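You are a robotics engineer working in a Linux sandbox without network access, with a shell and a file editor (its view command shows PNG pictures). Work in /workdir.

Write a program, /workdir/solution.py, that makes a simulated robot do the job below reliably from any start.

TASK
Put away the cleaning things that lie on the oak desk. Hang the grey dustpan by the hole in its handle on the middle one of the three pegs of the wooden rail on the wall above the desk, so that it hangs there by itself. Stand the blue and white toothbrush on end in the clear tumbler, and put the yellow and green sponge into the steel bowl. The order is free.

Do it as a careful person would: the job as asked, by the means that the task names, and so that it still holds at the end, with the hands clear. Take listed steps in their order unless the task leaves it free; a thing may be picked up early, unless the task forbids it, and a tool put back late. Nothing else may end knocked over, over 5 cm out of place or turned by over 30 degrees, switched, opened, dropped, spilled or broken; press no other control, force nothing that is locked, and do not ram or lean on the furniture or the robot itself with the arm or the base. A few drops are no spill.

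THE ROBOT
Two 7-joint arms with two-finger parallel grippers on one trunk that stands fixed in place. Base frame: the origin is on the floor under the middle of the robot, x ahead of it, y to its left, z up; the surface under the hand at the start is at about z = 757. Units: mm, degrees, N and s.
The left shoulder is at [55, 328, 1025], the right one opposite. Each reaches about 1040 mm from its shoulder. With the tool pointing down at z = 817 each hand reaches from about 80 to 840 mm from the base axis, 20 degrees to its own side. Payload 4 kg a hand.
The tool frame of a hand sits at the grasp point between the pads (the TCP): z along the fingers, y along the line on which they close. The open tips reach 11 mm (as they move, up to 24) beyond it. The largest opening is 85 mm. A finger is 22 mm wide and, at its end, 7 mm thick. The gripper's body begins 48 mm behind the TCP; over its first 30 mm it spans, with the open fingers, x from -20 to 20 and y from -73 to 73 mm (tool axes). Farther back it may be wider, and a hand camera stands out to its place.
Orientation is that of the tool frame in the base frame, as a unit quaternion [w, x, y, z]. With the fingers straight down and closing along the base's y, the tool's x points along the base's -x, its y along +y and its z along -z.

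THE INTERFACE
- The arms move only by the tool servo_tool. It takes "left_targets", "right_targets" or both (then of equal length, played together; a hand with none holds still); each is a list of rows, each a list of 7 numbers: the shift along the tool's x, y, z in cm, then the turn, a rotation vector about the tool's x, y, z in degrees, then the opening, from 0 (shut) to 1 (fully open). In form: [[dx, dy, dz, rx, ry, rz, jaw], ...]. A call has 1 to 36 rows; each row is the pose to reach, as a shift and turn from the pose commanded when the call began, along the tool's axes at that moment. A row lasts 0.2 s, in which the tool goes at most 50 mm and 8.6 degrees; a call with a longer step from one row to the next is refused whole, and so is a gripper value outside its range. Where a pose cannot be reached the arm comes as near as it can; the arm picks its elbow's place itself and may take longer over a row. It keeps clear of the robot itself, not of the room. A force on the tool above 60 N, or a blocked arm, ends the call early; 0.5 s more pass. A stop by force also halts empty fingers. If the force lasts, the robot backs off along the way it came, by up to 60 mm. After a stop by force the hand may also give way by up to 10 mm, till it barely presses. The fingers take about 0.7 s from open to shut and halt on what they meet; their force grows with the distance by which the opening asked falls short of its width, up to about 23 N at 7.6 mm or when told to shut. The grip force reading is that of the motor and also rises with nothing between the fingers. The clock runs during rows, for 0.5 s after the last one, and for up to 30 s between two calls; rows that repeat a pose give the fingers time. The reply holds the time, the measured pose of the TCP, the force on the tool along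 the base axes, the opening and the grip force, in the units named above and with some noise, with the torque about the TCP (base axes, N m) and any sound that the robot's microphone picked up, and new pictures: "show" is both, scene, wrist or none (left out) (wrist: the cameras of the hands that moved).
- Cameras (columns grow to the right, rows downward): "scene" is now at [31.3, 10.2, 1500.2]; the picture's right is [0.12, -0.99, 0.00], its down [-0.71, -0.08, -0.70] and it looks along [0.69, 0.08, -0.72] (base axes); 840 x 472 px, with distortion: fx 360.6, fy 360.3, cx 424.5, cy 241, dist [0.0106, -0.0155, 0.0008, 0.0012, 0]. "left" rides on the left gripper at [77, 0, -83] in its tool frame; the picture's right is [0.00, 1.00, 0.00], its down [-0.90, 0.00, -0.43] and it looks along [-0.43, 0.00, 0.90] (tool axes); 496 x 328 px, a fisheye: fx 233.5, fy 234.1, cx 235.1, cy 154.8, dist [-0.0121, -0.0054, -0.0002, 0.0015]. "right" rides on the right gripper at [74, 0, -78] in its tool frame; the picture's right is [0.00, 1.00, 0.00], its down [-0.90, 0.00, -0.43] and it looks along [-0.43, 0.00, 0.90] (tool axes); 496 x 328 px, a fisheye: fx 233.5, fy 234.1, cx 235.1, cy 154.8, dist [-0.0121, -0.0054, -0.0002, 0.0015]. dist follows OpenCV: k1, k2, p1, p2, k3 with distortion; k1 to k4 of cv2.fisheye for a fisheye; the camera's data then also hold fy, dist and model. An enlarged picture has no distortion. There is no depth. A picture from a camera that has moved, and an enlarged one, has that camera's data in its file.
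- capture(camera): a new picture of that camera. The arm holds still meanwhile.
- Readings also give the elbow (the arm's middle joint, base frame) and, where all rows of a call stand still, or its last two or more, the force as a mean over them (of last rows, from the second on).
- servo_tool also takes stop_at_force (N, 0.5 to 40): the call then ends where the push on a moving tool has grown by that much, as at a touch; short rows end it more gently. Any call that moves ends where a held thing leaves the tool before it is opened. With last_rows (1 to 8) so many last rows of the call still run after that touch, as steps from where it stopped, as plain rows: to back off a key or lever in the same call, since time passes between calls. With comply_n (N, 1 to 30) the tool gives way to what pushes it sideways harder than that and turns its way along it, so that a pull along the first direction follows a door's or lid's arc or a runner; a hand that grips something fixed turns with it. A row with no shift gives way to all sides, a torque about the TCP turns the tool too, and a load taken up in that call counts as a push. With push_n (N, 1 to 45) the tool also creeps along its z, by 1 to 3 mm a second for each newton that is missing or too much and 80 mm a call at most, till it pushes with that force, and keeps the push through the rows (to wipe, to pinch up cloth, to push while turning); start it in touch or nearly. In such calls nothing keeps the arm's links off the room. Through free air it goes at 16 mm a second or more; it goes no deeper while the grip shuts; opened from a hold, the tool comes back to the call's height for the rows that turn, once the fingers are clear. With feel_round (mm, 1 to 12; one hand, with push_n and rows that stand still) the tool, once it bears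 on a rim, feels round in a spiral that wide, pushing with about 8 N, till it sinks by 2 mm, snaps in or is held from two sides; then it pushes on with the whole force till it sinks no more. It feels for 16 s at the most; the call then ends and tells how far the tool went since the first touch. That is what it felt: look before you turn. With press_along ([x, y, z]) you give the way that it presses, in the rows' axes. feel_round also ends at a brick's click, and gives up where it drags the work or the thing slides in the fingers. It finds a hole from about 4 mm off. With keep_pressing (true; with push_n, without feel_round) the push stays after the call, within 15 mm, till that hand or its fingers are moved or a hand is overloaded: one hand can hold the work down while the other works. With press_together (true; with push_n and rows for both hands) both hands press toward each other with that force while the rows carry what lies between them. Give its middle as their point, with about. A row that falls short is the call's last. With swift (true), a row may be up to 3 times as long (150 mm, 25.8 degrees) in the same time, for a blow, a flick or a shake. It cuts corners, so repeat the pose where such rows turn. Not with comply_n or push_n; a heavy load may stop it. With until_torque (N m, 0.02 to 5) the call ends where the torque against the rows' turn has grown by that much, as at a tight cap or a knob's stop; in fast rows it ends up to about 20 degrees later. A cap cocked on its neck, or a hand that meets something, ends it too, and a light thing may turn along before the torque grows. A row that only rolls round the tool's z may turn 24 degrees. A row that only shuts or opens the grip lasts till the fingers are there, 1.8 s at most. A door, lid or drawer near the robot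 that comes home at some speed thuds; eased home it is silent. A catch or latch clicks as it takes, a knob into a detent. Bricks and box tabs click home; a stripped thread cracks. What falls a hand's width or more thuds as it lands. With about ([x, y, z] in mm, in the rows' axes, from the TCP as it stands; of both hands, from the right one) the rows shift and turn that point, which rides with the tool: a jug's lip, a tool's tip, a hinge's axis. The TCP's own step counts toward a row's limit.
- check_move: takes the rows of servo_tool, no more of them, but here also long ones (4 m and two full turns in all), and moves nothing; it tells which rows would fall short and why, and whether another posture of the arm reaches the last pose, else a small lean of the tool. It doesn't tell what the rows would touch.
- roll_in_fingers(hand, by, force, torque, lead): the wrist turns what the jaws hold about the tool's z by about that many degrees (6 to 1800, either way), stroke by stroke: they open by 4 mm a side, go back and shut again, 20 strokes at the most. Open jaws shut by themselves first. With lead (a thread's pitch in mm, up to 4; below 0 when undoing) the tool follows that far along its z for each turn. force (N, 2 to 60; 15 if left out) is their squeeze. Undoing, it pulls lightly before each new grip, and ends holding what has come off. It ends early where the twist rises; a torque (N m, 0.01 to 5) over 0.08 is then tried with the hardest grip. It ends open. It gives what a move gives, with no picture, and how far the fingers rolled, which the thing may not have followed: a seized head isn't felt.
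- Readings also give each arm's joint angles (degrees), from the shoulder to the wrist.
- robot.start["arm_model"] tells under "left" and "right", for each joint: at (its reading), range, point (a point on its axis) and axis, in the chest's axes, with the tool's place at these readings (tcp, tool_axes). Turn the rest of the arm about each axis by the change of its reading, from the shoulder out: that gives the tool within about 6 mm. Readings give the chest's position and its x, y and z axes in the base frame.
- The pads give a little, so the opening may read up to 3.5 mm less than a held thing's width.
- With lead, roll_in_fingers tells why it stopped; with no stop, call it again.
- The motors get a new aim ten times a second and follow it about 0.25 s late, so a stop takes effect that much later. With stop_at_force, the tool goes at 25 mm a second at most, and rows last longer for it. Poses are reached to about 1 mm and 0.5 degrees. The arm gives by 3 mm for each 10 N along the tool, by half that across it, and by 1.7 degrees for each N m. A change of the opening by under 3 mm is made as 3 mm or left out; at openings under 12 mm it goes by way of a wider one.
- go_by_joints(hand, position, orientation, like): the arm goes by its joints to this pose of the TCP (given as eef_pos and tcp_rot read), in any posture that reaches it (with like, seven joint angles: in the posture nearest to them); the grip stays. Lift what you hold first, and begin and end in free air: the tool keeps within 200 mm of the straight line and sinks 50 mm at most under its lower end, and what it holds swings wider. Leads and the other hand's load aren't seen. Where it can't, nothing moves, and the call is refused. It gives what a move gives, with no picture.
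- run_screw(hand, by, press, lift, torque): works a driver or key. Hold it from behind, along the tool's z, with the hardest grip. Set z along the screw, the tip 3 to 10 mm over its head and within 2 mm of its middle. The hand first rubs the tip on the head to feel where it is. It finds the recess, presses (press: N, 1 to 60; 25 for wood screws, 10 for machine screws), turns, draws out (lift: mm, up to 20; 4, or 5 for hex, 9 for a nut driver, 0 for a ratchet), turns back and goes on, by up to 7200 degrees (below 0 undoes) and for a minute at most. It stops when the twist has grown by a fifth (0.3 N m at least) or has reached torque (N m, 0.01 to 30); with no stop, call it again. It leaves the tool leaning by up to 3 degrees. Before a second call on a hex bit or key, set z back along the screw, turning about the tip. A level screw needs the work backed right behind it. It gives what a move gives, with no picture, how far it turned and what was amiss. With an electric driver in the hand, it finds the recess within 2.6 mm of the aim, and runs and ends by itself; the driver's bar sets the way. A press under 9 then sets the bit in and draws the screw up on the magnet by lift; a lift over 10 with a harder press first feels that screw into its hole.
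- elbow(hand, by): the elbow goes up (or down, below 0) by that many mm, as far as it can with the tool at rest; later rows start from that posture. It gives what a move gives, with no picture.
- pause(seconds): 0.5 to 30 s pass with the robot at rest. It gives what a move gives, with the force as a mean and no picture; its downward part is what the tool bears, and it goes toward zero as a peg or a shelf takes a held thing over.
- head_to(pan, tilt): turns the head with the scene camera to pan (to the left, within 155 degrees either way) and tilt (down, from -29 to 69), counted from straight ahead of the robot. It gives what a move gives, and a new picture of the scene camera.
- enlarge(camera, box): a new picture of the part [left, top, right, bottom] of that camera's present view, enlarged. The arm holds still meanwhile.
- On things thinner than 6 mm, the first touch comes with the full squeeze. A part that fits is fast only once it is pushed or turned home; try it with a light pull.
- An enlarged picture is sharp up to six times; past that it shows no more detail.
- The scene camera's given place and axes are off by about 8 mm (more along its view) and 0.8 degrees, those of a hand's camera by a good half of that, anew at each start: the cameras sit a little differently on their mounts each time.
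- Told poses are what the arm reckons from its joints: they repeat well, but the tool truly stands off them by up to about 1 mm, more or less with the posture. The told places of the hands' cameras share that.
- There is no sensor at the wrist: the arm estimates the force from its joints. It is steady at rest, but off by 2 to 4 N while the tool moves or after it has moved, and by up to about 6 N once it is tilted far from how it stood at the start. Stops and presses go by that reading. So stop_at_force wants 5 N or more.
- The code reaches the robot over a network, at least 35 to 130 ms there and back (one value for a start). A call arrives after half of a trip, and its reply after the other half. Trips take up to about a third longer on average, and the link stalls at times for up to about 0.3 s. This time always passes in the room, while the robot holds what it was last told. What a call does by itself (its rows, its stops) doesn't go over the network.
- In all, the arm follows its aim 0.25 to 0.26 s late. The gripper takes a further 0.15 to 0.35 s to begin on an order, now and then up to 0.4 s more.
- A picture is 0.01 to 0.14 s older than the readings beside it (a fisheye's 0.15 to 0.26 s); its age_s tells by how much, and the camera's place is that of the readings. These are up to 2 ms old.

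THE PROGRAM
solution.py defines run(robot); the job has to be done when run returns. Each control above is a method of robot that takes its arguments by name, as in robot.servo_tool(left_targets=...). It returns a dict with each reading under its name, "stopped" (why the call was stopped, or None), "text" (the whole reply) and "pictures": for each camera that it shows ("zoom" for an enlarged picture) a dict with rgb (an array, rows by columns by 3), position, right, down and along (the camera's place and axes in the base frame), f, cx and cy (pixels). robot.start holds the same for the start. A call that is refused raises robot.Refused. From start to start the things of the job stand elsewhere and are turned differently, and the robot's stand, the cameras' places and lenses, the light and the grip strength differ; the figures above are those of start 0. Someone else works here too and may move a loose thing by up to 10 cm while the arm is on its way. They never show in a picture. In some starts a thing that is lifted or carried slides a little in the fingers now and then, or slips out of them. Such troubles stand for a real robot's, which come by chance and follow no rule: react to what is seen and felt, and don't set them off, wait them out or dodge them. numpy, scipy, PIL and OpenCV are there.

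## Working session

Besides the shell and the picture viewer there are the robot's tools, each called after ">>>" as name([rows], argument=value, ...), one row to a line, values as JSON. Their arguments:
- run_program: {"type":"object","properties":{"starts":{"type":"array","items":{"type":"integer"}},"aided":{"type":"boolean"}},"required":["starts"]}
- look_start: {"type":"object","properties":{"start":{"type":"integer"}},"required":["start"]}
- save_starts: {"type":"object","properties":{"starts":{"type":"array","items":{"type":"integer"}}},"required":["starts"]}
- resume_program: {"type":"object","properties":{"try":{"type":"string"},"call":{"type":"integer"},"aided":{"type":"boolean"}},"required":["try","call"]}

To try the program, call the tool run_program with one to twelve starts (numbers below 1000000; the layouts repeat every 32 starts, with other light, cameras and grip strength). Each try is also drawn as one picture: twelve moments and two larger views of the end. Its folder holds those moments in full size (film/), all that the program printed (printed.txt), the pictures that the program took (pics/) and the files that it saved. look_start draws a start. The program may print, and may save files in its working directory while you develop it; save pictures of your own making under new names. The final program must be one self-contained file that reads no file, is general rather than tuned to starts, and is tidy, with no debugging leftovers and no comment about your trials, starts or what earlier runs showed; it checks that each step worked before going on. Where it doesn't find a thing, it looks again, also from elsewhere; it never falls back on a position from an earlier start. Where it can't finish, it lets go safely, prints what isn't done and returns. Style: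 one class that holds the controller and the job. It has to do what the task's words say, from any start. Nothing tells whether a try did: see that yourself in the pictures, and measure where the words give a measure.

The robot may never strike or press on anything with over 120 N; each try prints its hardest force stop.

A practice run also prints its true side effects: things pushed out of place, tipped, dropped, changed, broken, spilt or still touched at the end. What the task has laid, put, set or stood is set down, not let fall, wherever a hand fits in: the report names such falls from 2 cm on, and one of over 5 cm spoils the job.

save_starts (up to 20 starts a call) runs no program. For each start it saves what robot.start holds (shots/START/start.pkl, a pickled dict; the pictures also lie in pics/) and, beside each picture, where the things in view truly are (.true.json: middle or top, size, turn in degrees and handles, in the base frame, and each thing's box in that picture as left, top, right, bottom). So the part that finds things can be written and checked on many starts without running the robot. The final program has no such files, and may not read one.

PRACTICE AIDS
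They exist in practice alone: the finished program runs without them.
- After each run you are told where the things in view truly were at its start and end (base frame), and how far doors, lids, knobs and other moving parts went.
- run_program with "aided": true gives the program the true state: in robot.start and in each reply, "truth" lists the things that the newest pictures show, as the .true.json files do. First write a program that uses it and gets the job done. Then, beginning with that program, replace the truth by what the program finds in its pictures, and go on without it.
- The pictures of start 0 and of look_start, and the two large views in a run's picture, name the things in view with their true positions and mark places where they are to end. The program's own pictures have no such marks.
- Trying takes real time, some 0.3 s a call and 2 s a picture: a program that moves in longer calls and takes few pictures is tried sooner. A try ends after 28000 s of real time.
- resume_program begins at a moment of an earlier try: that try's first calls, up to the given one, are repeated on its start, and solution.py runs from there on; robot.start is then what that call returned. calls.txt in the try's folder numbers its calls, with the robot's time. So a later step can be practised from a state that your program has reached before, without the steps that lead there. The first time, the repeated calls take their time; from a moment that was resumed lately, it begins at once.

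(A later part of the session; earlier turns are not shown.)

>>> run_program(starts=[224,225,226,227,228,229,230,231,232,233,234,235])

```text
start 224: the program ran to its end; ended at 277 s after 122 calls; force stops 0; side effects: none; picture: runs/033_start224/film.png
truly, at the start (base frame, mm): dustpan middle [642.0, 200.0, 789.0], turned 0.0 degrees; middle peg top [932.0, -150.0, 1226.0], turned -90.0 degrees; toothbrush middle [396.0, 265.0, 765.0], turned 118.0 degrees; tumbler middle [489.0, -1.0, 803.0], turned -45.0 degrees; sponge middle [369.0, 46.0, 773.0]; steel mixing bowl middle [350.0, -230.0, 807.0], turned -90.0 degrees; surface spray bottle trigger middle [437.0, -401.0, 982.0], turned to -0.0 degrees (shut 0.0, open 20.0); soap dispenser pump middle [299.0, -425.0, 915.0], slid to -0.0 (shut 0.0, open 13.0); surface spray bottle middle [450.0, -435.0, 892.0], turned -70.0 degrees; soap dispenser middle [290.0, -430.0, 825.0], turned -150.0 degrees; tail comb middle [295.0, 430.0, 759.0], turned -82.0 degrees; comb middle [280.0, 180.0, 759.0], turned -96.0 degrees
truly, at the end (base frame, mm): dustpan middle [923.0, -150.0, 1064.0], turned -180.0 degrees; middle peg top [932.0, -150.0, 1226.0], turned -90.0 degrees; toothbrush middle [486.0, -26.0, 847.0], turned -103.0 degrees; tumbler middle [489.0, -1.0, 803.0], turned -45.0 degrees; sponge middle [353.0, -226.0, 779.0]; steel mixing bowl middle [350.0, -230.0, 807.0], turned -90.0 degrees; surface spray bottle trigger middle [437.0, -401.0, 982.0], turned to -0.0 degrees (shut 0.0, open 20.0); soap dispenser pump middle [299.0, -425.0, 915.0], slid to -0.0 (shut 0.0, open 13.0); surface spray bottle middle [450.0, -435.0, 892.0], turned -70.0 degrees; soap dispenser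 middle [290.0, -430.0, 825.0], turned -150.0 degrees; tail comb middle [295.0, 430.0, 759.0], turned -82.0 degrees
truly, parts that move: surface spray bottle trigger turns from 0 (shut) to 20 (open) degrees: -0 at the start, -0 to -0 on the way, -0 at the end; soap dispenser pump slides from 0 (shut) to 13 (open) mm: -0 at the start, -0 to -0 on the way, -0 at the end; hair dryer switch slides from 0 (shut) to 20 (open) mm: -0 at the start, -0 to -0 on the way, -0 at the end
stand_toothbrush: stopped (right hand): the held thing left the tool; the commanded pose is now the measured one
All three things are put away.

start 225: the program ran to its end; ended at 254 s after 111 calls; force stops 0; side effects: none; picture: runs/033_start225/film.png
truly, at the start (base frame, mm): dustpan middle [692.0, 150.0, 789.0], turned 0.0 degrees; middle peg top [982.0, -200.0, 1226.0], turned -90.0 degrees; toothbrush middle [490.0, 394.0, 765.0], turned 56.0 degrees; tumbler middle [510.0, -97.0, 803.0], turned 10.0 degrees; sponge middle [420.0, 70.0, 773.0]; steel mixing bowl middle [400.0, -280.0, 807.0], turned -90.0 degrees; surface spray bottle trigger middle [487.0, -451.0, 982.0], turned to -0.0 degrees (shut 0.0, open 20.0); soap dispenser pump middle [349.0, -475.0, 915.0], slid to -0.0 (shut 0.0, open 13.0); surface spray bottle middle [500.0, -485.0, 892.0], turned -70.0 degrees; soap dispenser middle [340.0, -480.0, 825.0], turned -150.0 degrees; tail comb middle [345.0, 380.0, 759.0], turned -82.0 degrees; comb middle [330.0, 130.0, 759.0], turned -96.0 degrees; nail brush middle [340.0, -70.0, 774.0], turned -78.0 degrees
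truly, at the end (base frame, mm): dustpan middle [974.0, -200.0, 1064.0], turned 179.0 degrees; middle peg top [982.0, -200.0, 1226.0], turned -90.0 degrees; toothbrush middle [498.0, -118.0, 847.0], turned -118.0 degrees; tumbler middle [510.0, -97.0, 803.0], turned 10.0 degrees; sponge middle [398.0, -277.0, 779.0]; steel mixing bowl middle [400.0, -280.0, 807.0], turned -90.0 degrees; surface spray bottle trigger middle [487.0, -451.0, 982.0], turned to -0.0 degrees (shut 0.0, open 20.0); soap dispenser pump middle [349.0, -475.0, 915.0], slid to -0.0 (shut 0.0, open 13.0); surface spray bottle middle [500.0, -485.0, 892.0], turned -70.0 degrees; soap dispenser middle [340.0, -480.0, 825.0], turned -150.0 degrees; tail comb middle [345.0, 380.0, 759.0], turned -82.0 degrees; nail brush middle [340.0, -70.0, 774.0], turned -78.0 degrees
truly, parts that move: surface spray bottle trigger turns from 0 (shut) to 20 (open) degrees: -0 at the start, -0 to -0 on the way, -0 at the end; soap dispenser pump slides from 0 (shut) to 13 (open) mm: -0 at the start, -0 to -0 on the way, -0 at the end; hair dryer switch slides from 0 (shut) to 20 (open) mm: -0 at the start, -0 to -0 on the way, -0 at the end
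All three things are put away.

start 226: the program ran to its end; ended at 220 s after 108 calls; force stops 0; side effects: none; picture: runs/033_start226/film.png
truly, at the start (base frame, mm): dustpan middle [642.0, 200.0, 789.0], turned 0.0 degrees; middle peg top [932.0, -150.0, 1226.0], turned -90.0 degrees; toothbrush middle [384.0, 370.0, 765.0], turned -106.0 degrees; tumbler middle [397.0, -41.0, 803.0], turned -75.0 degrees; sponge middle [392.0, 125.0, 773.0]; steel mixing bowl middle [350.0, -230.0, 807.0], turned -90.0 degrees; surface spray bottle trigger middle [437.0, -401.0, 982.0], turned to -0.0 degrees (shut 0.0, open 20.0); surface spray bottle middle [450.0, -435.0, 892.0], turned -70.0 degrees; soap dispenser pump middle [299.0, -425.0, 915.0], slid to -0.0 (shut 0.0, open 13.0); tail comb middle [295.0, 430.0, 759.0], turned -82.0 degrees; hair dryer plug middle [750.0, -538.0, 897.0], turned -180.0 degrees; soap dispenser middle [290.0, -430.0, 825.0], turned -150.0 degrees; comb middle [280.0, 180.0, 759.0], turned -96.0 degrees
truly, at the end (base frame, mm): dustpan middle [919.0, -150.0, 1064.0], turned 178.0 degrees; middle peg top [932.0, -150.0, 1226.0], turned -90.0 degrees; toothbrush middle [381.0, -60.0, 847.0], turned -121.0 degrees; tumbler middle [397.0, -41.0, 803.0], turned -75.0 degrees; sponge middle [347.0, -229.0, 778.0]; steel mixing bowl middle [350.0, -230.0, 807.0], turned -90.0 degrees; surface spray bottle trigger middle [437.0, -401.0, 982.0], turned to -0.0 degrees (shut 0.0, open 20.0); soap dispenser pump middle [299.0, -425.0, 915.0], slid to -0.0 (shut 0.0, open 13.0); surface spray bottle middle [450.0, -435.0, 892.0], turned -70.0 degrees; soap dispenser middle [290.0, -430.0, 825.0], turned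 -150.0 degrees; tail comb middle [295.0, 430.0, 759.0], turned -82.0 degrees
truly, parts that move: surface spray bottle trigger turns from 0 (shut) to 20 (open) degrees: -0 at the start, -0 to -0 on the way, -0 at the end; soap dispenser pump slides from 0 (shut) to 13 (open) mm: -0 at the start, -0 to -0 on the way, -0 at the end; hair dryer switch slides from 0 (shut) to 20 (open) mm: -0 at the start, -0 to -0 on the way, -0 at the end
All three things are put away.

start 227: the program ran to its end; ended at 224 s after 102 calls; force stops 0; side effects: none; picture: runs/033_start227/film.png
truly, at the start (base frame, mm): dustpan middle [692.0, 200.0, 789.0], turned 0.0 degrees; middle peg top [982.0, -150.0, 1226.0], turned -90.0 degrees; toothbrush middle [354.0, 310.0, 765.0], turned -1.0 degrees; tumbler middle [566.0, 7.0, 803.0], turned -126.0 degrees; sponge middle [417.0, 114.0, 773.0]; steel mixing bowl middle [450.0, -220.0, 807.0], turned -91.0 degrees; surface spray bottle trigger middle [487.0, -401.0, 982.0], turned to -0.0 degrees (shut 0.0, open 20.0); soap dispenser pump middle [349.0, -425.0, 915.0], slid to -0.0 (shut 0.0, open 13.0); surface spray bottle middle [500.0, -435.0, 892.0], turned -70.0 degrees; soap dispenser middle [340.0, -430.0, 825.0], turned -150.0 degrees; tail comb middle [345.0, 430.0, 759.0], turned -82.0 degrees; comb middle [330.0, 180.0, 759.0], turned -96.0 degrees
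truly, at the end (base frame, mm): dustpan middle [970.0, -150.0, 1064.0], turned 179.0 degrees; middle peg top [982.0, -150.0, 1226.0], turned -90.0 degrees; toothbrush middle [561.0, -17.0, 847.0], turned -105.0 degrees; tumbler middle [566.0, 7.0, 803.0], turned -126.0 degrees; sponge middle [445.0, -219.0, 779.0]; steel mixing bowl middle [450.0, -220.0, 807.0], turned -91.0 degrees; surface spray bottle trigger middle [487.0, -401.0, 982.0], turned to -0.0 degrees (shut 0.0, open 20.0); soap dispenser pump middle [349.0, -425.0, 915.0], slid to -0.0 (shut 0.0, open 13.0); surface spray bottle middle [500.0, -435.0, 892.0], turned -70.0 degrees; soap dispenser middle [340.0, -430.0, 825.0], turned -150.0 degrees; tail comb middle [345.0, 430.0, 759.0], turned -82.0 degrees
truly, parts that move: surface spray bottle trigger turns from 0 (shut) to 20 (open) degrees: -0 at the start, -0 to -0 on the way, -0 at the end; soap dispenser pump slides from 0 (shut) to 13 (open) mm: -0 at the start, -0 to -0 on the way, -0 at the end; hair dryer switch slides from 0 (shut) to 20 (open) mm: -0 at the start, -0 to -0 on the way, -0 at the end
All three things are put away.

start 228: the program ran to its end; ended at 283 s after 133 calls; force stops 0; side effects: none; picture: runs/033_start228/film.png
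truly, at the start (base frame, mm): dustpan middle [642.0, 200.0, 789.0], turned 0.0 degrees; middle peg top [932.0, -150.0, 1226.0], turned -90.0 degrees; toothbrush middle [448.0, 407.0, 765.0], turned 26.0 degrees; tumbler middle [391.0, -20.0, 803.0], turned -136.0 degrees; sponge middle [371.0, 152.0, 773.0]; steel mixing bowl middle [350.0, -230.0, 807.0], turned -90.0 degrees; surface spray bottle trigger middle [437.0, -401.0, 982.0], turned to -0.0 degrees (shut 0.0, open 20.0); surface spray bottle middle [450.0, -435.0, 892.0], turned -70.0 degrees; soap dispenser pump middle [299.0, -425.0, 915.0], slid to -0.0 (shut 0.0, open 13.0); tail comb middle [295.0, 430.0, 759.0], turned -82.0 degrees; hair dryer plug middle [750.0, -538.0, 897.0], turned -180.0 degrees; soap dispenser middle [290.0, -430.0, 825.0], turned -150.0 degrees; comb middle [280.0, 180.0, 759.0], turned -96.0 degrees; hair dryer switch middle [699.0, -185.0, 801.0], slid to -0.0 (shut 0.0, open 20.0)
truly, at the end (base frame, mm): dustpan middle [920.0, -150.0, 1064.0], turned 179.0 degrees; middle peg top [932.0, -150.0, 1226.0], turned -90.0 degrees; toothbrush middle [379.0, -42.0, 848.0], turned -116.0 degrees; tumbler middle [391.0, -20.0, 803.0], turned -136.0 degrees; sponge middle [352.0, -226.0, 779.0]; steel mixing bowl middle [350.0, -230.0, 807.0], turned -90.0 degrees; surface spray bottle trigger middle [437.0, -401.0, 982.0], turned to -0.0 degrees (shut 0.0, open 20.0); soap dispenser pump middle [299.0, -425.0, 915.0], slid to -0.0 (shut 0.0, open 13.0); surface spray bottle middle [450.0, -435.0, 892.0], turned -70.0 degrees; soap dispenser middle [290.0, -430.0, 825.0], turned -150.0 degrees; tail comb middle [295.0, 430.0, 759.0], turned -82.0 degrees
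truly, parts that move: surface spray bottle trigger turns from 0 (shut) to 20 (open) degrees: -0 at the start, -0 to -0 on the way, -0 at the end; soap dispenser pump slides from 0 (shut) to 13 (open) mm: -0 at the start, -0 to -0 on the way, -0 at the end; hair dryer switch slides from 0 (shut) to 20 (open) mm: -0 at the start, -0 to -0 on the way, -0 at the end
stand_toothbrush: stopped (left hand): the held thing left the tool; the commanded pose is now the measured one
stand_toothbrush: stopped in row 7 (left hand): the held thing left the tool; the commanded pose is now the measured one
All three things are put away.

start 229: the program ran to its end; ended at 193 s after 94 calls; force stops 0; side effects: none; picture: runs/033_start229/film.png
truly, at the start (base frame, mm): dustpan middle [642.0, 150.0, 789.0], turned 0.0 degrees; middle peg top [932.0, -200.0, 1226.0], turned -90.0 degrees; toothbrush middle [332.0, 407.0, 765.0], turned -89.0 degrees; tumbler middle [395.0, -88.0, 803.0], turned 4.0 degrees; sponge middle [401.0, 66.0, 773.0]; steel mixing bowl middle [350.0, -280.0, 807.0], turned -90.0 degrees; surface spray bottle trigger middle [437.0, -451.0, 982.0], turned to -0.0 degrees (shut 0.0, open 20.0); soap dispenser pump middle [299.0, -475.0, 915.0], slid to -0.0 (shut 0.0, open 13.0); surface spray bottle middle [450.0, -485.0, 892.0], turned -70.0 degrees; soap dispenser middle [290.0, -480.0, 825.0], turned -150.0 degrees; tail comb middle [295.0, 380.0, 759.0], turned -82.0 degrees; comb middle [280.0, 130.0, 759.0], turned -96.0 degrees; nail brush middle [290.0, -70.0, 774.0], turned -78.0 degrees
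truly, at the end (base frame, mm): dustpan middle [920.0, -200.0, 1064.0], turned 180.0 degrees; middle peg top [932.0, -200.0, 1226.0], turned -90.0 degrees; toothbrush middle [380.0, -108.0, 847.0], turned -129.0 degrees; tumbler middle [395.0, -88.0, 803.0], turned 4.0 degrees; sponge middle [349.0, -280.0, 778.0]; steel mixing bowl middle [350.0, -280.0, 807.0], turned -90.0 degrees; surface spray bottle trigger middle [437.0, -451.0, 982.0], turned to -0.0 degrees (shut 0.0, open 20.0); soap dispenser pump middle [299.0, -475.0, 915.0], slid to -0.0 (shut 0.0, open 13.0); surface spray bottle middle [450.0, -485.0, 892.0], turned -70.0 degrees; soap dispenser middle [290.0, -480.0, 825.0], turned -150.0 degrees; tail comb middle [295.0, 380.0, 759.0], turned -82.0 degrees; nail brush middle [290.0, -70.0, 774.0], turned -78.0 degrees
truly, parts that move: surface spray bottle trigger turns from 0 (shut) to 20 (open) degrees: -0 at the start, -0 to -0 on the way, -0 at the end; soap dispenser pump slides from 0 (shut) to 13 (open) mm: -0 at the start, -0 to -0 on the way, -0 at the end; hair dryer switch slides from 0 (shut) to 20 (open) mm: -0 at the start, -0 to -0 on the way, -0 at the end
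All three things are put away.

start 230: the program ran to its end; ended at 220 s after 103 calls; force stops 0; side effects: none; picture: runs/033_start230/film.png
truly, at the start (base frame, mm): dustpan middle [692.0, 200.0, 789.0], turned 0.0 degrees; middle peg top [982.0, -150.0, 1226.0], turned -90.0 degrees; toothbrush middle [450.0, 450.0, 765.0], turned -49.0 degrees; tumbler middle [501.0, -46.0, 803.0], turned 94.0 degrees; sponge middle [452.0, 152.0, 773.0]; steel mixing bowl middle [400.0, -230.0, 807.0], turned -90.0 degrees; surface spray bottle trigger middle [487.0, -401.0, 982.0], turned to -0.0 degrees (shut 0.0, open 20.0); soap dispenser pump middle [349.0, -425.0, 915.0], slid to -0.0 (shut 0.0, open 13.0); surface spray bottle middle [500.0, -435.0, 892.0], turned -70.0 degrees; soap dispenser middle [340.0, -430.0, 825.0], turned -150.0 degrees; tail comb middle [345.0, 430.0, 759.0], turned -82.0 degrees; comb middle [330.0, 180.0, 759.0], turned -96.0 degrees; hair dryer plug middle [800.0, -538.0, 897.0], turned -180.0 degrees
truly, at the end (base frame, mm): dustpan middle [972.0, -150.0, 1064.0], turned -178.0 degrees; middle peg top [982.0, -150.0, 1226.0], turned -90.0 degrees; toothbrush middle [492.0, -69.0, 847.0], turned -113.0 degrees; tumbler middle [501.0, -46.0, 803.0], turned 94.0 degrees; sponge middle [398.0, -229.0, 778.0]; steel mixing bowl middle [400.0, -230.0, 807.0], turned -90.0 degrees; surface spray bottle trigger middle [487.0, -401.0, 982.0], turned to -0.0 degrees (shut 0.0, open 20.0); soap dispenser pump middle [349.0, -425.0, 915.0], slid to -0.0 (shut 0.0, open 13.0); surface spray bottle middle [500.0, -435.0, 892.0], turned -70.0 degrees; soap dispenser middle [340.0, -430.0, 825.0], turned -150.0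 degrees; tail comb middle [345.0, 430.0, 759.0], turned -82.0 degrees
truly, parts that move: surface spray bottle trigger turns from 0 (shut) to 20 (open) degrees: -0 at the start, -0 to -0 on the way, -0 at the end; soap dispenser pump slides from 0 (shut) to 13 (open) mm: -0 at the start, -0 to -0 on the way, -0 at the end; hair dryer switch slides from 0 (shut) to 20 (open) mm: -0 at the start, -0 to -0 on the way, -0 at the end
All three things are put away.

start 231: the program ran to its end; ended at 276 s after 130 calls; force stops 0; side effects: none; picture: runs/033_start231/film.png
truly, at the start (base frame, mm): dustpan middle [642.0, 100.0, 789.0], turned 0.0 degrees; middle peg top [932.0, -250.0, 1226.0], turned -90.0 degrees; toothbrush middle [428.0, 340.0, 765.0], turned 59.0 degrees; tumbler middle [455.0, -151.0, 803.0], turned 171.0 degrees; sponge middle [372.0, 70.0, 773.0]; steel mixing bowl middle [350.0, -330.0, 807.0], turned -90.0 degrees; surface spray bottle trigger middle [437.0, -501.0, 982.0], turned to -0.0 degrees (shut 0.0, open 20.0); soap dispenser pump middle [299.0, -525.0, 915.0], slid to -0.0 (shut 0.0, open 13.0); surface spray bottle middle [450.0, -535.0, 892.0], turned -70.0 degrees; tail comb middle [295.0, 330.0, 759.0], turned -82.0 degrees; soap dispenser middle [290.0, -530.0, 825.0], turned -150.0 degrees; nail brush middle [290.0, -120.0, 774.0], turned -78.0 degrees
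truly, at the end (base frame, mm): dustpan middle [919.0, -250.0, 1064.0], turned -180.0 degrees; middle peg top [932.0, -250.0, 1226.0], turned -90.0 degrees; toothbrush middle [445.0, -174.0, 847.0], turned -116.0 degrees; tumbler middle [455.0, -151.0, 803.0], turned 171.0 degrees; sponge middle [351.0, -326.0, 778.0]; steel mixing bowl middle [350.0, -330.0, 807.0], turned -90.0 degrees; surface spray bottle trigger middle [437.0, -501.0, 982.0], turned to -0.0 degrees (shut 0.0, open 20.0); soap dispenser pump middle [299.0, -525.0, 915.0], slid to -0.0 (shut 0.0, open 13.0); surface spray bottle middle [450.0, -535.0, 892.0], turned -70.0 degrees; soap dispenser middle [290.0, -530.0, 825.0], turned -150.0 degrees; nail brush middle [290.0, -120.0, 774.0], turned -78.0 degrees; tail comb middle [295.0, 330.0, 759.0], turned -82.0 degrees; hair dryer switch middle [699.0, -285.0, 801.0], slid to -0.0 (shut 0.0, open 20.0)
truly, parts that move: surface spray bottle trigger turns from 0 (shut) to 20 (open) degrees: -0 at the start, -0 to -0 on the way, -0 at the end; soap dispenser pump slides from 0 (shut) to 13 (open) mm: -0 at the start, -0 to -0 on the way, -0 at the end; hair dryer switch slides from 0 (shut) to 20 (open) mm: -0 at the start, -0 to -0 on the way, -0 at the end
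stand_toothbrush: go_by_joints was refused: it found no way there; nothing moved
All three things are put away.

start 232: the program ran to its end; ended at 238 s after 115 calls; force stops 0; side effects: none; picture: runs/033_start232/film.png
truly, at the start (base frame, mm): dustpan middle [642.0, 200.0, 789.0], turned 0.0 degrees; middle peg top [932.0, -150.0, 1226.0], turned -90.0 degrees; toothbrush middle [441.0, 184.0, 765.0], turned -91.0 degrees; tumbler middle [508.0, -5.0, 803.0], turned 176.0 degrees; sponge middle [363.0, 166.0, 773.0]; steel mixing bowl middle [350.0, -230.0, 807.0], turned -90.0 degrees; surface spray bottle trigger middle [437.0, -401.0, 982.0], turned to -0.0 degrees (shut 0.0, open 20.0); soap dispenser pump middle [299.0, -425.0, 915.0], slid to -0.0 (shut 0.0, open 13.0); surface spray bottle middle [450.0, -435.0, 892.0], turned -70.0 degrees; soap dispenser middle [290.0, -430.0, 825.0], turned -150.0 degrees; tail comb middle [295.0, 430.0, 759.0], turned -82.0 degrees; comb middle [280.0, 180.0, 759.0], turned -96.0 degrees
truly, at the end (base frame, mm): dustpan middle [922.0, -150.0, 1064.0], turned 178.0 degrees; middle peg top [932.0, -150.0, 1226.0], turned -90.0 degrees; toothbrush middle [500.0, -29.0, 847.0], turned -103.0 degrees; tumbler middle [508.0, -5.0, 803.0], turned 176.0 degrees; sponge middle [347.0, -231.0, 778.0]; steel mixing bowl middle [350.0, -230.0, 807.0], turned -90.0 degrees; surface spray bottle trigger middle [437.0, -401.0, 982.0], turned to -0.0 degrees (shut 0.0, open 20.0); soap dispenser pump middle [299.0, -425.0, 915.0], slid to -0.0 (shut 0.0, open 13.0); surface spray bottle middle [450.0, -435.0, 892.0], turned -70.0 degrees; soap dispenser middle [290.0, -430.0, 825.0],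 turned -150.0 degrees; tail comb middle [295.0, 430.0, 759.0], turned -82.0 degrees
truly, parts that move: surface spray bottle trigger turns from 0 (shut) to 20 (open) degrees: -0 at the start, -0 to -0 on the way, -0 at the end; soap dispenser pump slides from 0 (shut) to 13 (open) mm: -0 at the start, -0 to -0 on the way, -0 at the end; hair dryer switch slides from 0 (shut) to 20 (open) mm: -0 at the start, -0 to -0 on the way, -0 at the end
stand_toothbrush: stopped (left hand): the held thing left the tool; the commanded pose is now the measured one
All three things are put away.

start 233: the program ran to its end; ended at 239 s after 101 calls; force stops 0; side effects: none; picture: runs/033_start233/film.png
truly, at the start (base frame, mm): dustpan middle [692.0, 200.0, 789.0], turned 0.0 degrees; middle peg top [982.0, -150.0, 1226.0], turned -90.0 degrees; toothbrush middle [431.0, 307.0, 765.0], turned 64.0 degrees; tumbler middle [586.0, 17.0, 803.0], turned 10.0 degrees; sponge middle [439.0, 144.0, 773.0]; steel mixing bowl middle [400.0, -230.0, 807.0], turned -90.0 degrees; surface spray bottle trigger middle [487.0, -401.0, 982.0], turned to -0.0 degrees (shut 0.0, open 20.0); soap dispenser pump middle [349.0, -425.0, 915.0], slid to -0.0 (shut 0.0, open 13.0); surface spray bottle middle [500.0, -435.0, 892.0], turned -70.0 degrees; soap dispenser middle [340.0, -430.0, 825.0], turned -150.0 degrees; tail comb middle [345.0, 430.0, 759.0], turned -82.0 degrees; comb middle [330.0, 180.0, 759.0], turned -96.0 degrees; hair dryer plug middle [800.0, -538.0, 897.0], turned -180.0 degrees
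truly, at the end (base frame, mm): dustpan middle [970.0, -150.0, 1064.0], turned -180.0 degrees; middle peg top [982.0, -150.0, 1226.0], turned -90.0 degrees; toothbrush middle [581.0, -7.0, 848.0], turned -103.0 degrees; tumbler middle [586.0, 17.0, 803.0], turned 10.0 degrees; sponge middle [400.0, -226.0, 778.0]; steel mixing bowl middle [400.0, -230.0, 807.0], turned -90.0 degrees; surface spray bottle trigger middle [487.0, -401.0, 982.0], turned to -0.0 degrees (shut 0.0, open 20.0); soap dispenser pump middle [349.0, -425.0, 915.0], slid to -0.0 (shut 0.0, open 13.0); surface spray bottle middle [500.0, -435.0, 892.0], turned -70.0 degrees; soap dispenser middle [340.0, -430.0, 825.0], turned -150.0 degrees; tail comb middle [345.0, 430.0, 759.0], turned -82.0 degrees
truly, parts that move: surface spray bottle trigger turns from 0 (shut) to 20 (open) degrees: -0 at the start, -0 to -0 on the way, -0 at the end; soap dispenser pump slides from 0 (shut) to 13 (open) mm: -0 at the start, -0 to -0 on the way, -0 at the end; hair dryer switch slides from 0 (shut) to 20 (open) mm: -0 at the start, -0 to -0 on the way, -0 at the end
All three things are put away.

start 234: the program ran to its end; ended at 333 s after 157 calls; force stops 0; side effects: none; picture: runs/033_start234/film.png
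truly, at the start (base frame, mm): dustpan middle [692.0, 150.0, 789.0], turned 0.0 degrees; middle peg top [982.0, -200.0, 1226.0], turned -90.0 degrees; toothbrush middle [501.0, 403.0, 765.0], turned 161.0 degrees; tumbler middle [546.0, -28.0, 803.0], turned 88.0 degrees; sponge middle [415.0, 55.0, 773.0]; steel mixing bowl middle [390.0, -284.0, 807.0], turned 2.0 degrees; surface spray bottle trigger middle [487.0, -451.0, 982.0], turned to -0.0 degrees (shut 0.0, open 20.0); soap dispenser pump middle [349.0, -475.0, 915.0], slid to -0.0 (shut 0.0, open 13.0); surface spray bottle middle [500.0, -485.0, 892.0], turned -70.0 degrees; soap dispenser middle [340.0, -480.0, 825.0], turned -150.0 degrees; tail comb middle [345.0, 380.0, 759.0], turned -82.0 degrees; comb middle [330.0, 130.0, 759.0], turned -96.0 degrees; nail brush middle [340.0, -70.0, 774.0], turned -78.0 degrees
truly, at the end (base frame, mm): dustpan middle [972.0, -200.0, 1064.0], turned -179.0 degrees; middle peg top [982.0, -200.0, 1226.0], turned -90.0 degrees; toothbrush middle [541.0, -52.0, 848.0], turned -98.0 degrees; tumbler middle [546.0, -28.0, 803.0], turned 88.0 degrees; sponge middle [390.0, -284.0, 777.0]; steel mixing bowl middle [390.0, -284.0, 807.0], turned 2.0 degrees; surface spray bottle trigger middle [487.0, -451.0, 982.0], turned to -0.0 degrees (shut 0.0, open 20.0); soap dispenser pump middle [349.0, -475.0, 915.0], slid to -0.0 (shut 0.0, open 13.0); surface spray bottle middle [500.0, -485.0, 892.0], turned -70.0 degrees; soap dispenser middle [340.0, -480.0, 825.0], turned -150.0 degrees; tail comb middle [345.0, 380.0, 759.0], turned -82.0 degrees; nail brush middle [340.0, -70.0, 774.0], turned -78.0 degrees
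truly, parts that move: surface spray bottle trigger turns from 0 (shut) to 20 (open) degrees: -0 at the start, -0 to -0 on the way, -0 at the end; soap dispenser pump slides from 0 (shut) to 13 (open) mm: -0 at the start, -0 to -0 on the way, -0 at the end; hair dryer switch slides from 0 (shut) to 20 (open) mm: -0 at the start, -0 to -0 on the way, -0 at the end
hang_dustpan: the dustpan's hole isn't to be seen
stand_toothbrush: stopped in row 7 (left hand): the held thing left the tool; the commanded pose is now the measured one
All three things are put away.

start 235: the program ran to its end; ended at 255 s after 106 calls; force stops 0; side effects: none; picture: runs/033_start235/film.png
truly, at the start (base frame, mm): dustpan middle [692.0, 200.0, 789.0], turned 0.0 degrees; middle peg top [982.0, -150.0, 1226.0], turned -90.0 degrees; toothbrush middle [495.0, 467.0, 765.0], turned 146.0 degrees; tumbler middle [480.0, -26.0, 803.0], turned 5.0 degrees; sponge middle [420.0, 120.0, 773.0]; steel mixing bowl middle [416.0, -211.0, 807.0], turned -1.0 degrees; surface spray bottle trigger middle [487.0, -401.0, 982.0], turned to -0.0 degrees (shut 0.0, open 20.0); soap dispenser pump middle [349.0, -425.0, 915.0], slid to -0.0 (shut 0.0, open 13.0); surface spray bottle middle [500.0, -435.0, 892.0], turned -70.0 degrees; soap dispenser middle [340.0, -430.0, 825.0], turned -150.0 degrees; tail comb middle [345.0, 430.0, 759.0], turned -82.0 degrees; comb middle [330.0, 180.0, 759.0], turned -96.0 degrees
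truly, at the end (base frame, mm): dustpan middle [970.0, -150.0, 1064.0], turned -180.0 degrees; middle peg top [982.0, -150.0, 1226.0], turned -90.0 degrees; toothbrush middle [466.0, -47.0, 847.0], turned -115.0 degrees; tumbler middle [480.0, -26.0, 803.0], turned 5.0 degrees; sponge middle [415.0, -207.0, 778.0]; steel mixing bowl middle [416.0, -211.0, 807.0], turned -1.0 degrees; surface spray bottle trigger middle [487.0, -401.0, 982.0], turned to -0.0 degrees (shut 0.0, open 20.0); soap dispenser pump middle [349.0, -425.0, 915.0], slid to -0.0 (shut 0.0, open 13.0); surface spray bottle middle [500.0, -435.0, 892.0], turned -70.0 degrees; soap dispenser middle [340.0, -430.0, 825.0], turned -150.0 degrees; tail comb middle [345.0, 430.0, 759.0], turned -82.0 degrees
truly, parts that move: surface spray bottle trigger turns from 0 (shut) to 20 (open) degrees: -0 at the start, -0 to -0 on the way, -0 at the end; soap dispenser pump slides from 0 (shut) to 13 (open) mm: -0 at the start, -0 to -0 on the way, -0 at the end; hair dryer switch slides from 0 (shut) to 20 (open) mm: -0 at the start, -0 to -0 on the way, -0 at the end
All three things are put away.
```

```bash
cd /workdir; md5sum solution.py dev/solution_clean_c.py; wc -l solution.py; ls -d */ ; ls -t tries 2>/dev/null | head -20; grep -nE "open\(|truth|imwrite|pickle|np\.load|np\.save" solution.py
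```

```text
db979618ace95876ac17cf59a79b4394  solution.py
db979618ace95876ac17cf59a79b4394  dev/solution_clean_c.py
1347 solution.py
dev/
pics/
runs/
shots/
src/
start0/
```

```bash
cd /workdir; ls -t runs | head -30; d=$(ls -td runs/* | head -1); echo $d; ls $d; for f in $(ls -d runs/033* ); do echo "== $f"; ls $f | head; done | head -60
```

```text
033_start231
033_start224
033_start234
033_start226
033_start227
033_start235
033_start225
033_start228
033_start232
033_start233
033_start229
033_start230
032_start213
032_start222
032_start215
032_start217
032_start221
032_start212
032_start214
032_start219
032_start220
032_start223
032_start216
032_start218
031_start210
031_start206
030_start201
030_start209
029_start207
028_start207
runs/033_start231
calls.txt
film
film.png
pics
printed.txt
solution.py
== runs/033_start224
calls.txt
film
film.png
pics
printed.txt
solution.py
== runs/033_start225
calls.txt
film
film.png
pics
printed.txt
solution.py
== runs/033_start226
calls.txt
film
film.png
pics
printed.txt
solution.py
== runs/033_start227
calls.txt
film
film.png
pics
printed.txt
solution.py
== runs/033_start228
calls.txt
film
film.png
pics
printed.txt
solution.py
== runs/033_start229
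calls.txt
film
film.png
pics
printed.txt
solution.py
== runs/033_start230
calls.txt
film
film.png
pics
printed.txt
solution.py
== runs/033_start231
calls.txt
film
film.png
pics
printed.txt
solution.py
== runs/033_start232
calls.txt
film
film.png
```

```bash
cd /workdir; for f in runs/033_*; do echo "== $f $(md5sum < $f/solution.py | cut -c1-8)"; cat $f/printed.txt; done; ls runs/033_start224/film; python3 -c "
from PIL import Image
print(Image.open('runs/033_start224/film.png').size)
import glob
for p in sorted(glob.glob('runs/033_start224/film/*')): print(p, Image.open(p).size if p.endswith(('png','jpg')) else '')
"
```

```text
== runs/033_start224 db979618
stand_toothbrush: stopped (right hand): the held thing left the tool; the commanded pose is now the measured one
All three things are put away.
== runs/033_start225 db979618
All three things are put away.
== runs/033_start226 db979618
All three things are put away.
== runs/033_start227 db979618
All three things are put away.
== runs/033_start228 db979618
stand_toothbrush: stopped (left hand): the held thing left the tool; the commanded pose is now the measured one
stand_toothbrush: stopped in row 7 (left hand): the held thing left the tool; the commanded pose is now the measured one
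All three things are put away.
== runs/033_start229 db979618
All three things are put away.
== runs/033_start230 db979618
All three things are put away.
== runs/033_start231 db979618
stand_toothbrush: go_by_joints was refused: it found no way there; nothing moved
All three things are put away.
== runs/033_start232 db979618
stand_toothbrush: stopped (left hand): the held thing left the tool; the commanded pose is now the measured one
All three things are put away.
== runs/033_start233 db979618
All three things are put away.
== runs/033_start234 db979618
hang_dustpan: the dustpan's hole isn't to be seen
stand_toothbrush: stopped in row 7 (left hand): the held thing left the tool; the commanded pose is now the measured one
All three things are put away.
== runs/033_start235 db979618
All three things are put away.
00_0s.png
01_19s.png
02_28s.png
03_52s.png
04_75s.png
05_106s.png
06_128s.png
07_166s.png
08_183s.png
09_218s.png
10_236s.png
11_277s.png
(1280, 1000)
runs/033_start224/film/00_0s.png (640, 400)
runs/033_start224/film/01_19s.png (640, 400)
runs/033_start224/film/02_28s.png (640, 400)
runs/033_start224/film/03_52s.png (640, 400)
runs/033_start224/film/04_75s.png (640, 400)
runs/033_start224/film/05_106s.png (640, 400)
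runs/033_start224/film/06_128s.png (640, 400)
runs/033_start224/film/07_166s.png (640, 400)
runs/033_start224/film/08_183s.png (640, 400)
runs/033_start224/film/09_218s.png (640, 400)
runs/033_start224/film/10_236s.png (640, 400)
runs/033_start224/film/11_277s.png (640, 400)
```

View /workdir/runs/033_start234/film.png

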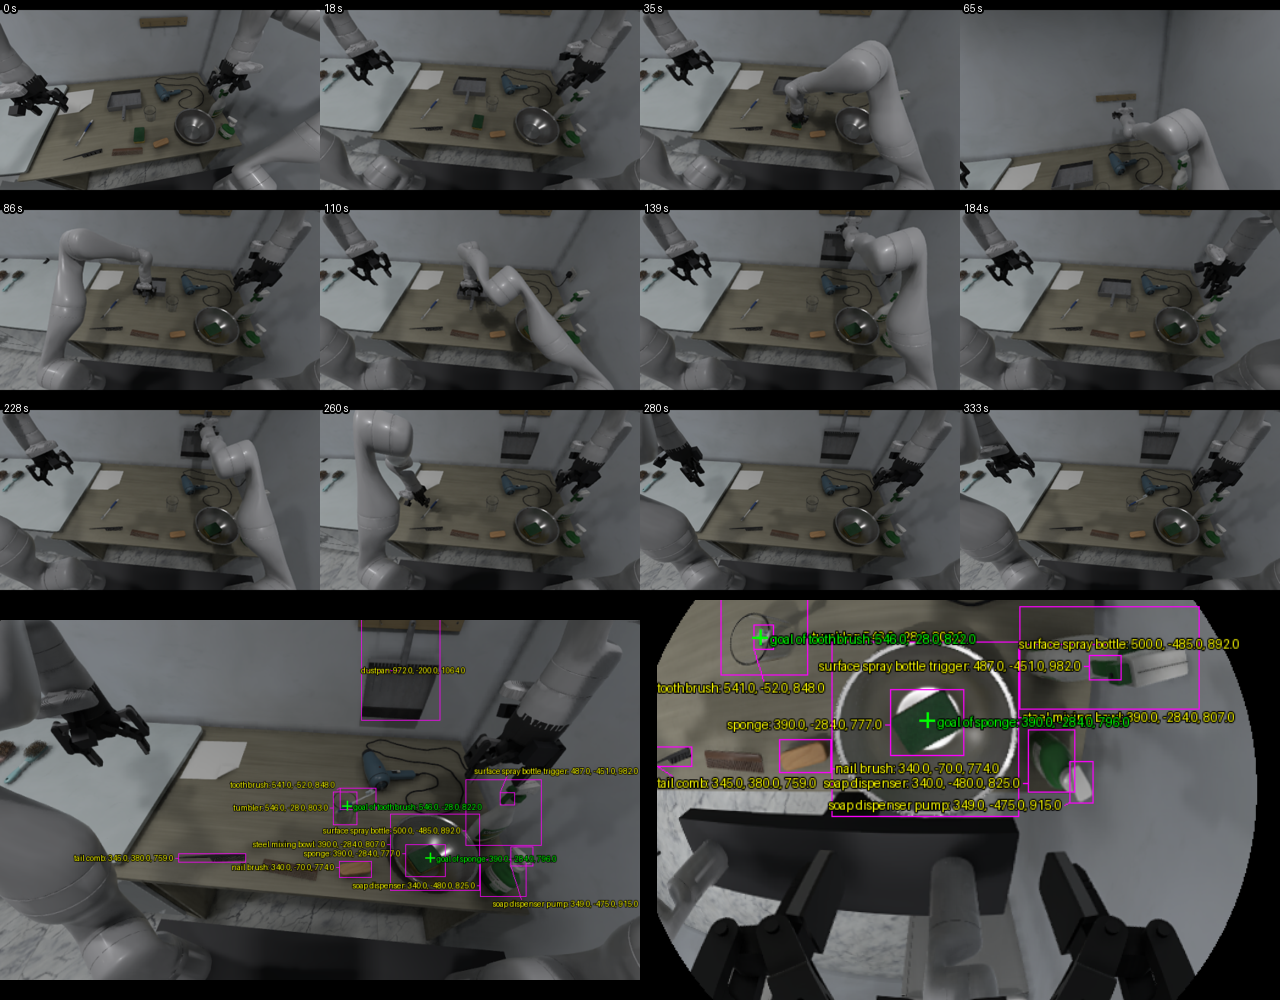

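```bash
cd /workdir; python3 -c "
from PIL import Image, ImageDraw
import glob
ds=sorted(glob.glob('runs/033_*'))
for k in range(2):
    W=Image.new('RGB',(1280,1200))
    for i,d in enumerate(ds[6*k:6*k+6]):
        im=Image.open(d+'/film.png').convert('RGB').crop((0,600,640,1000))
        ImageDraw.Draw(im).text((4,4),d,fill=(255,255,255))
        W.paste(im,((i%2)*640,(i//2)*400))
    W.save('dev/ends_033_%d.png'%k)
"
```

```text
(no output)
```

View /workdir/dev/ends_033_0.png

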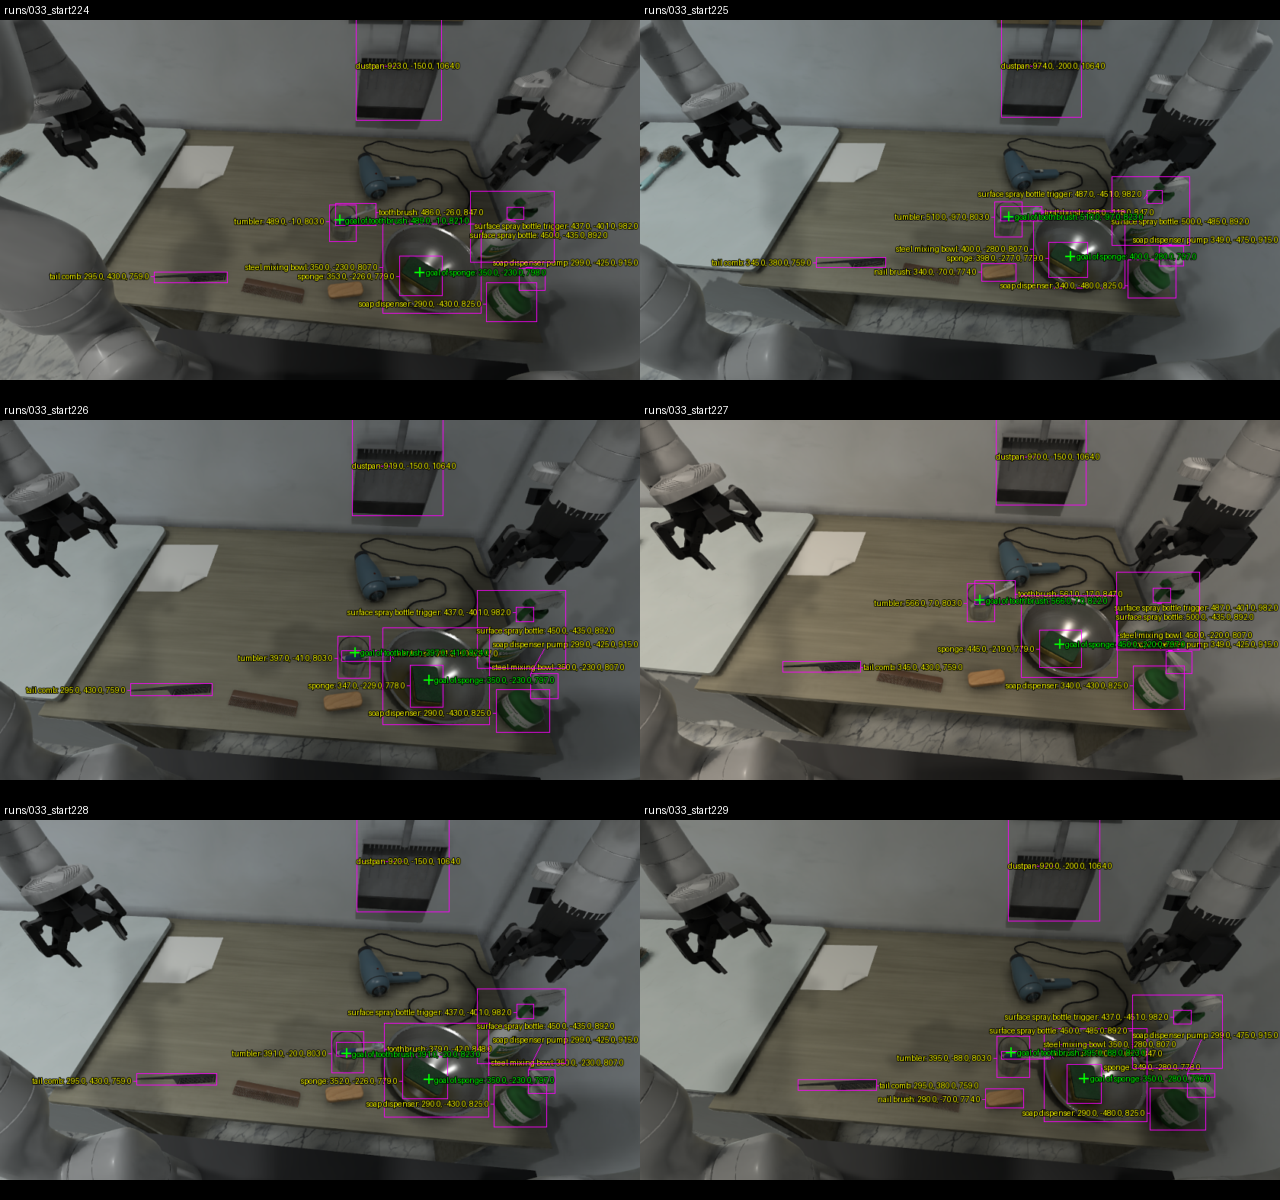

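View /workdir/dev/ends_033_1.png

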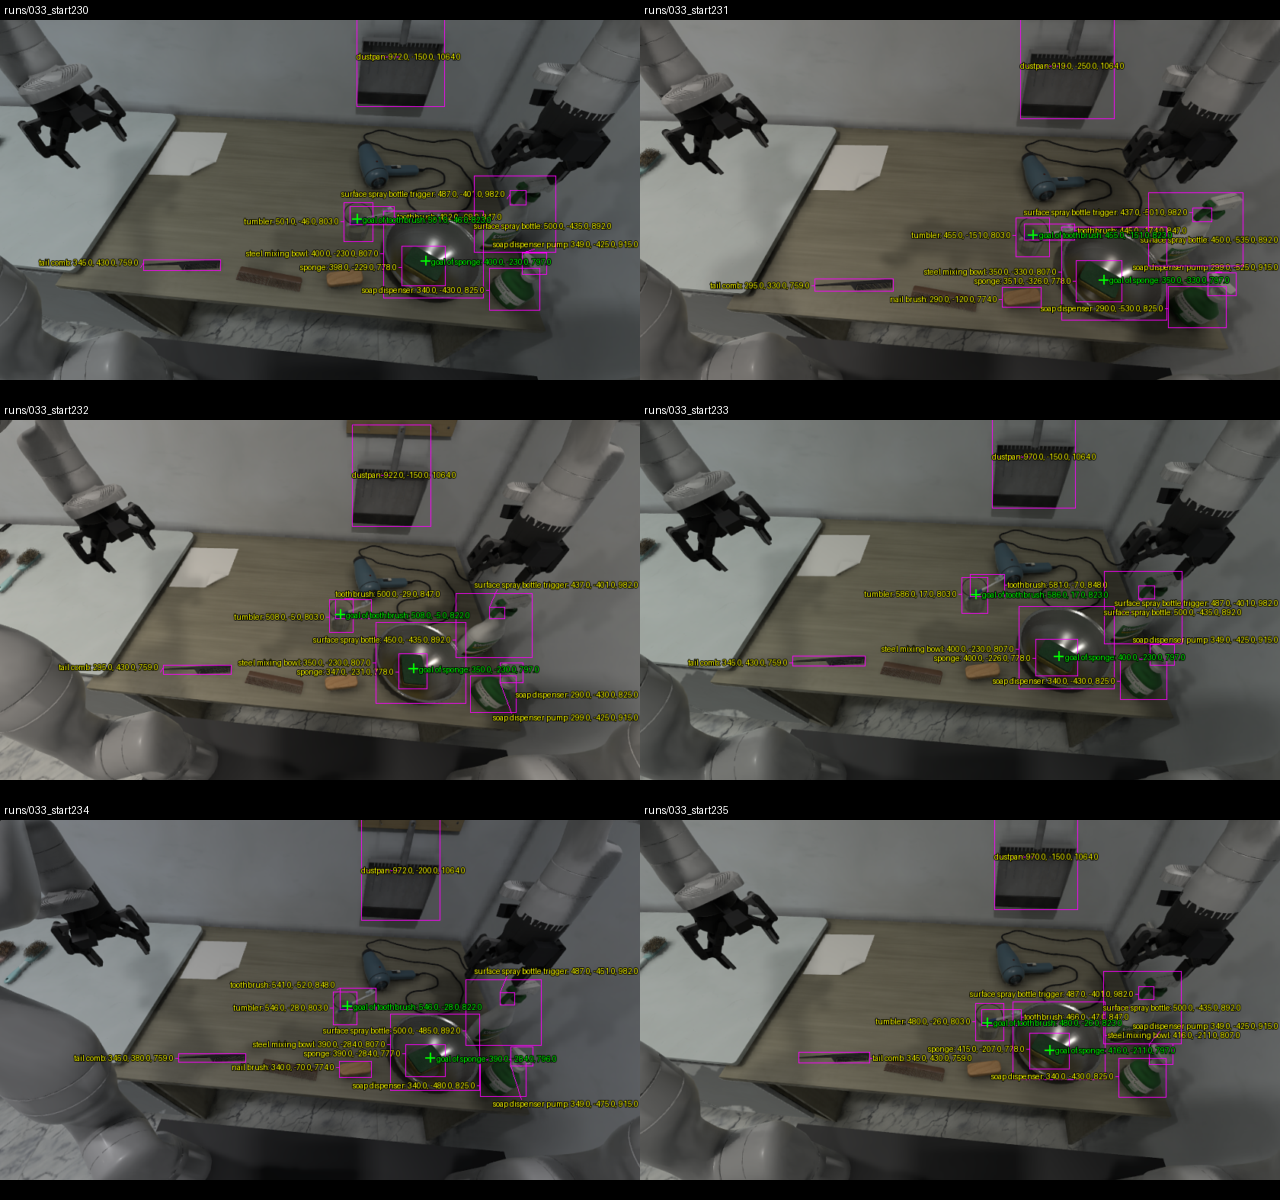

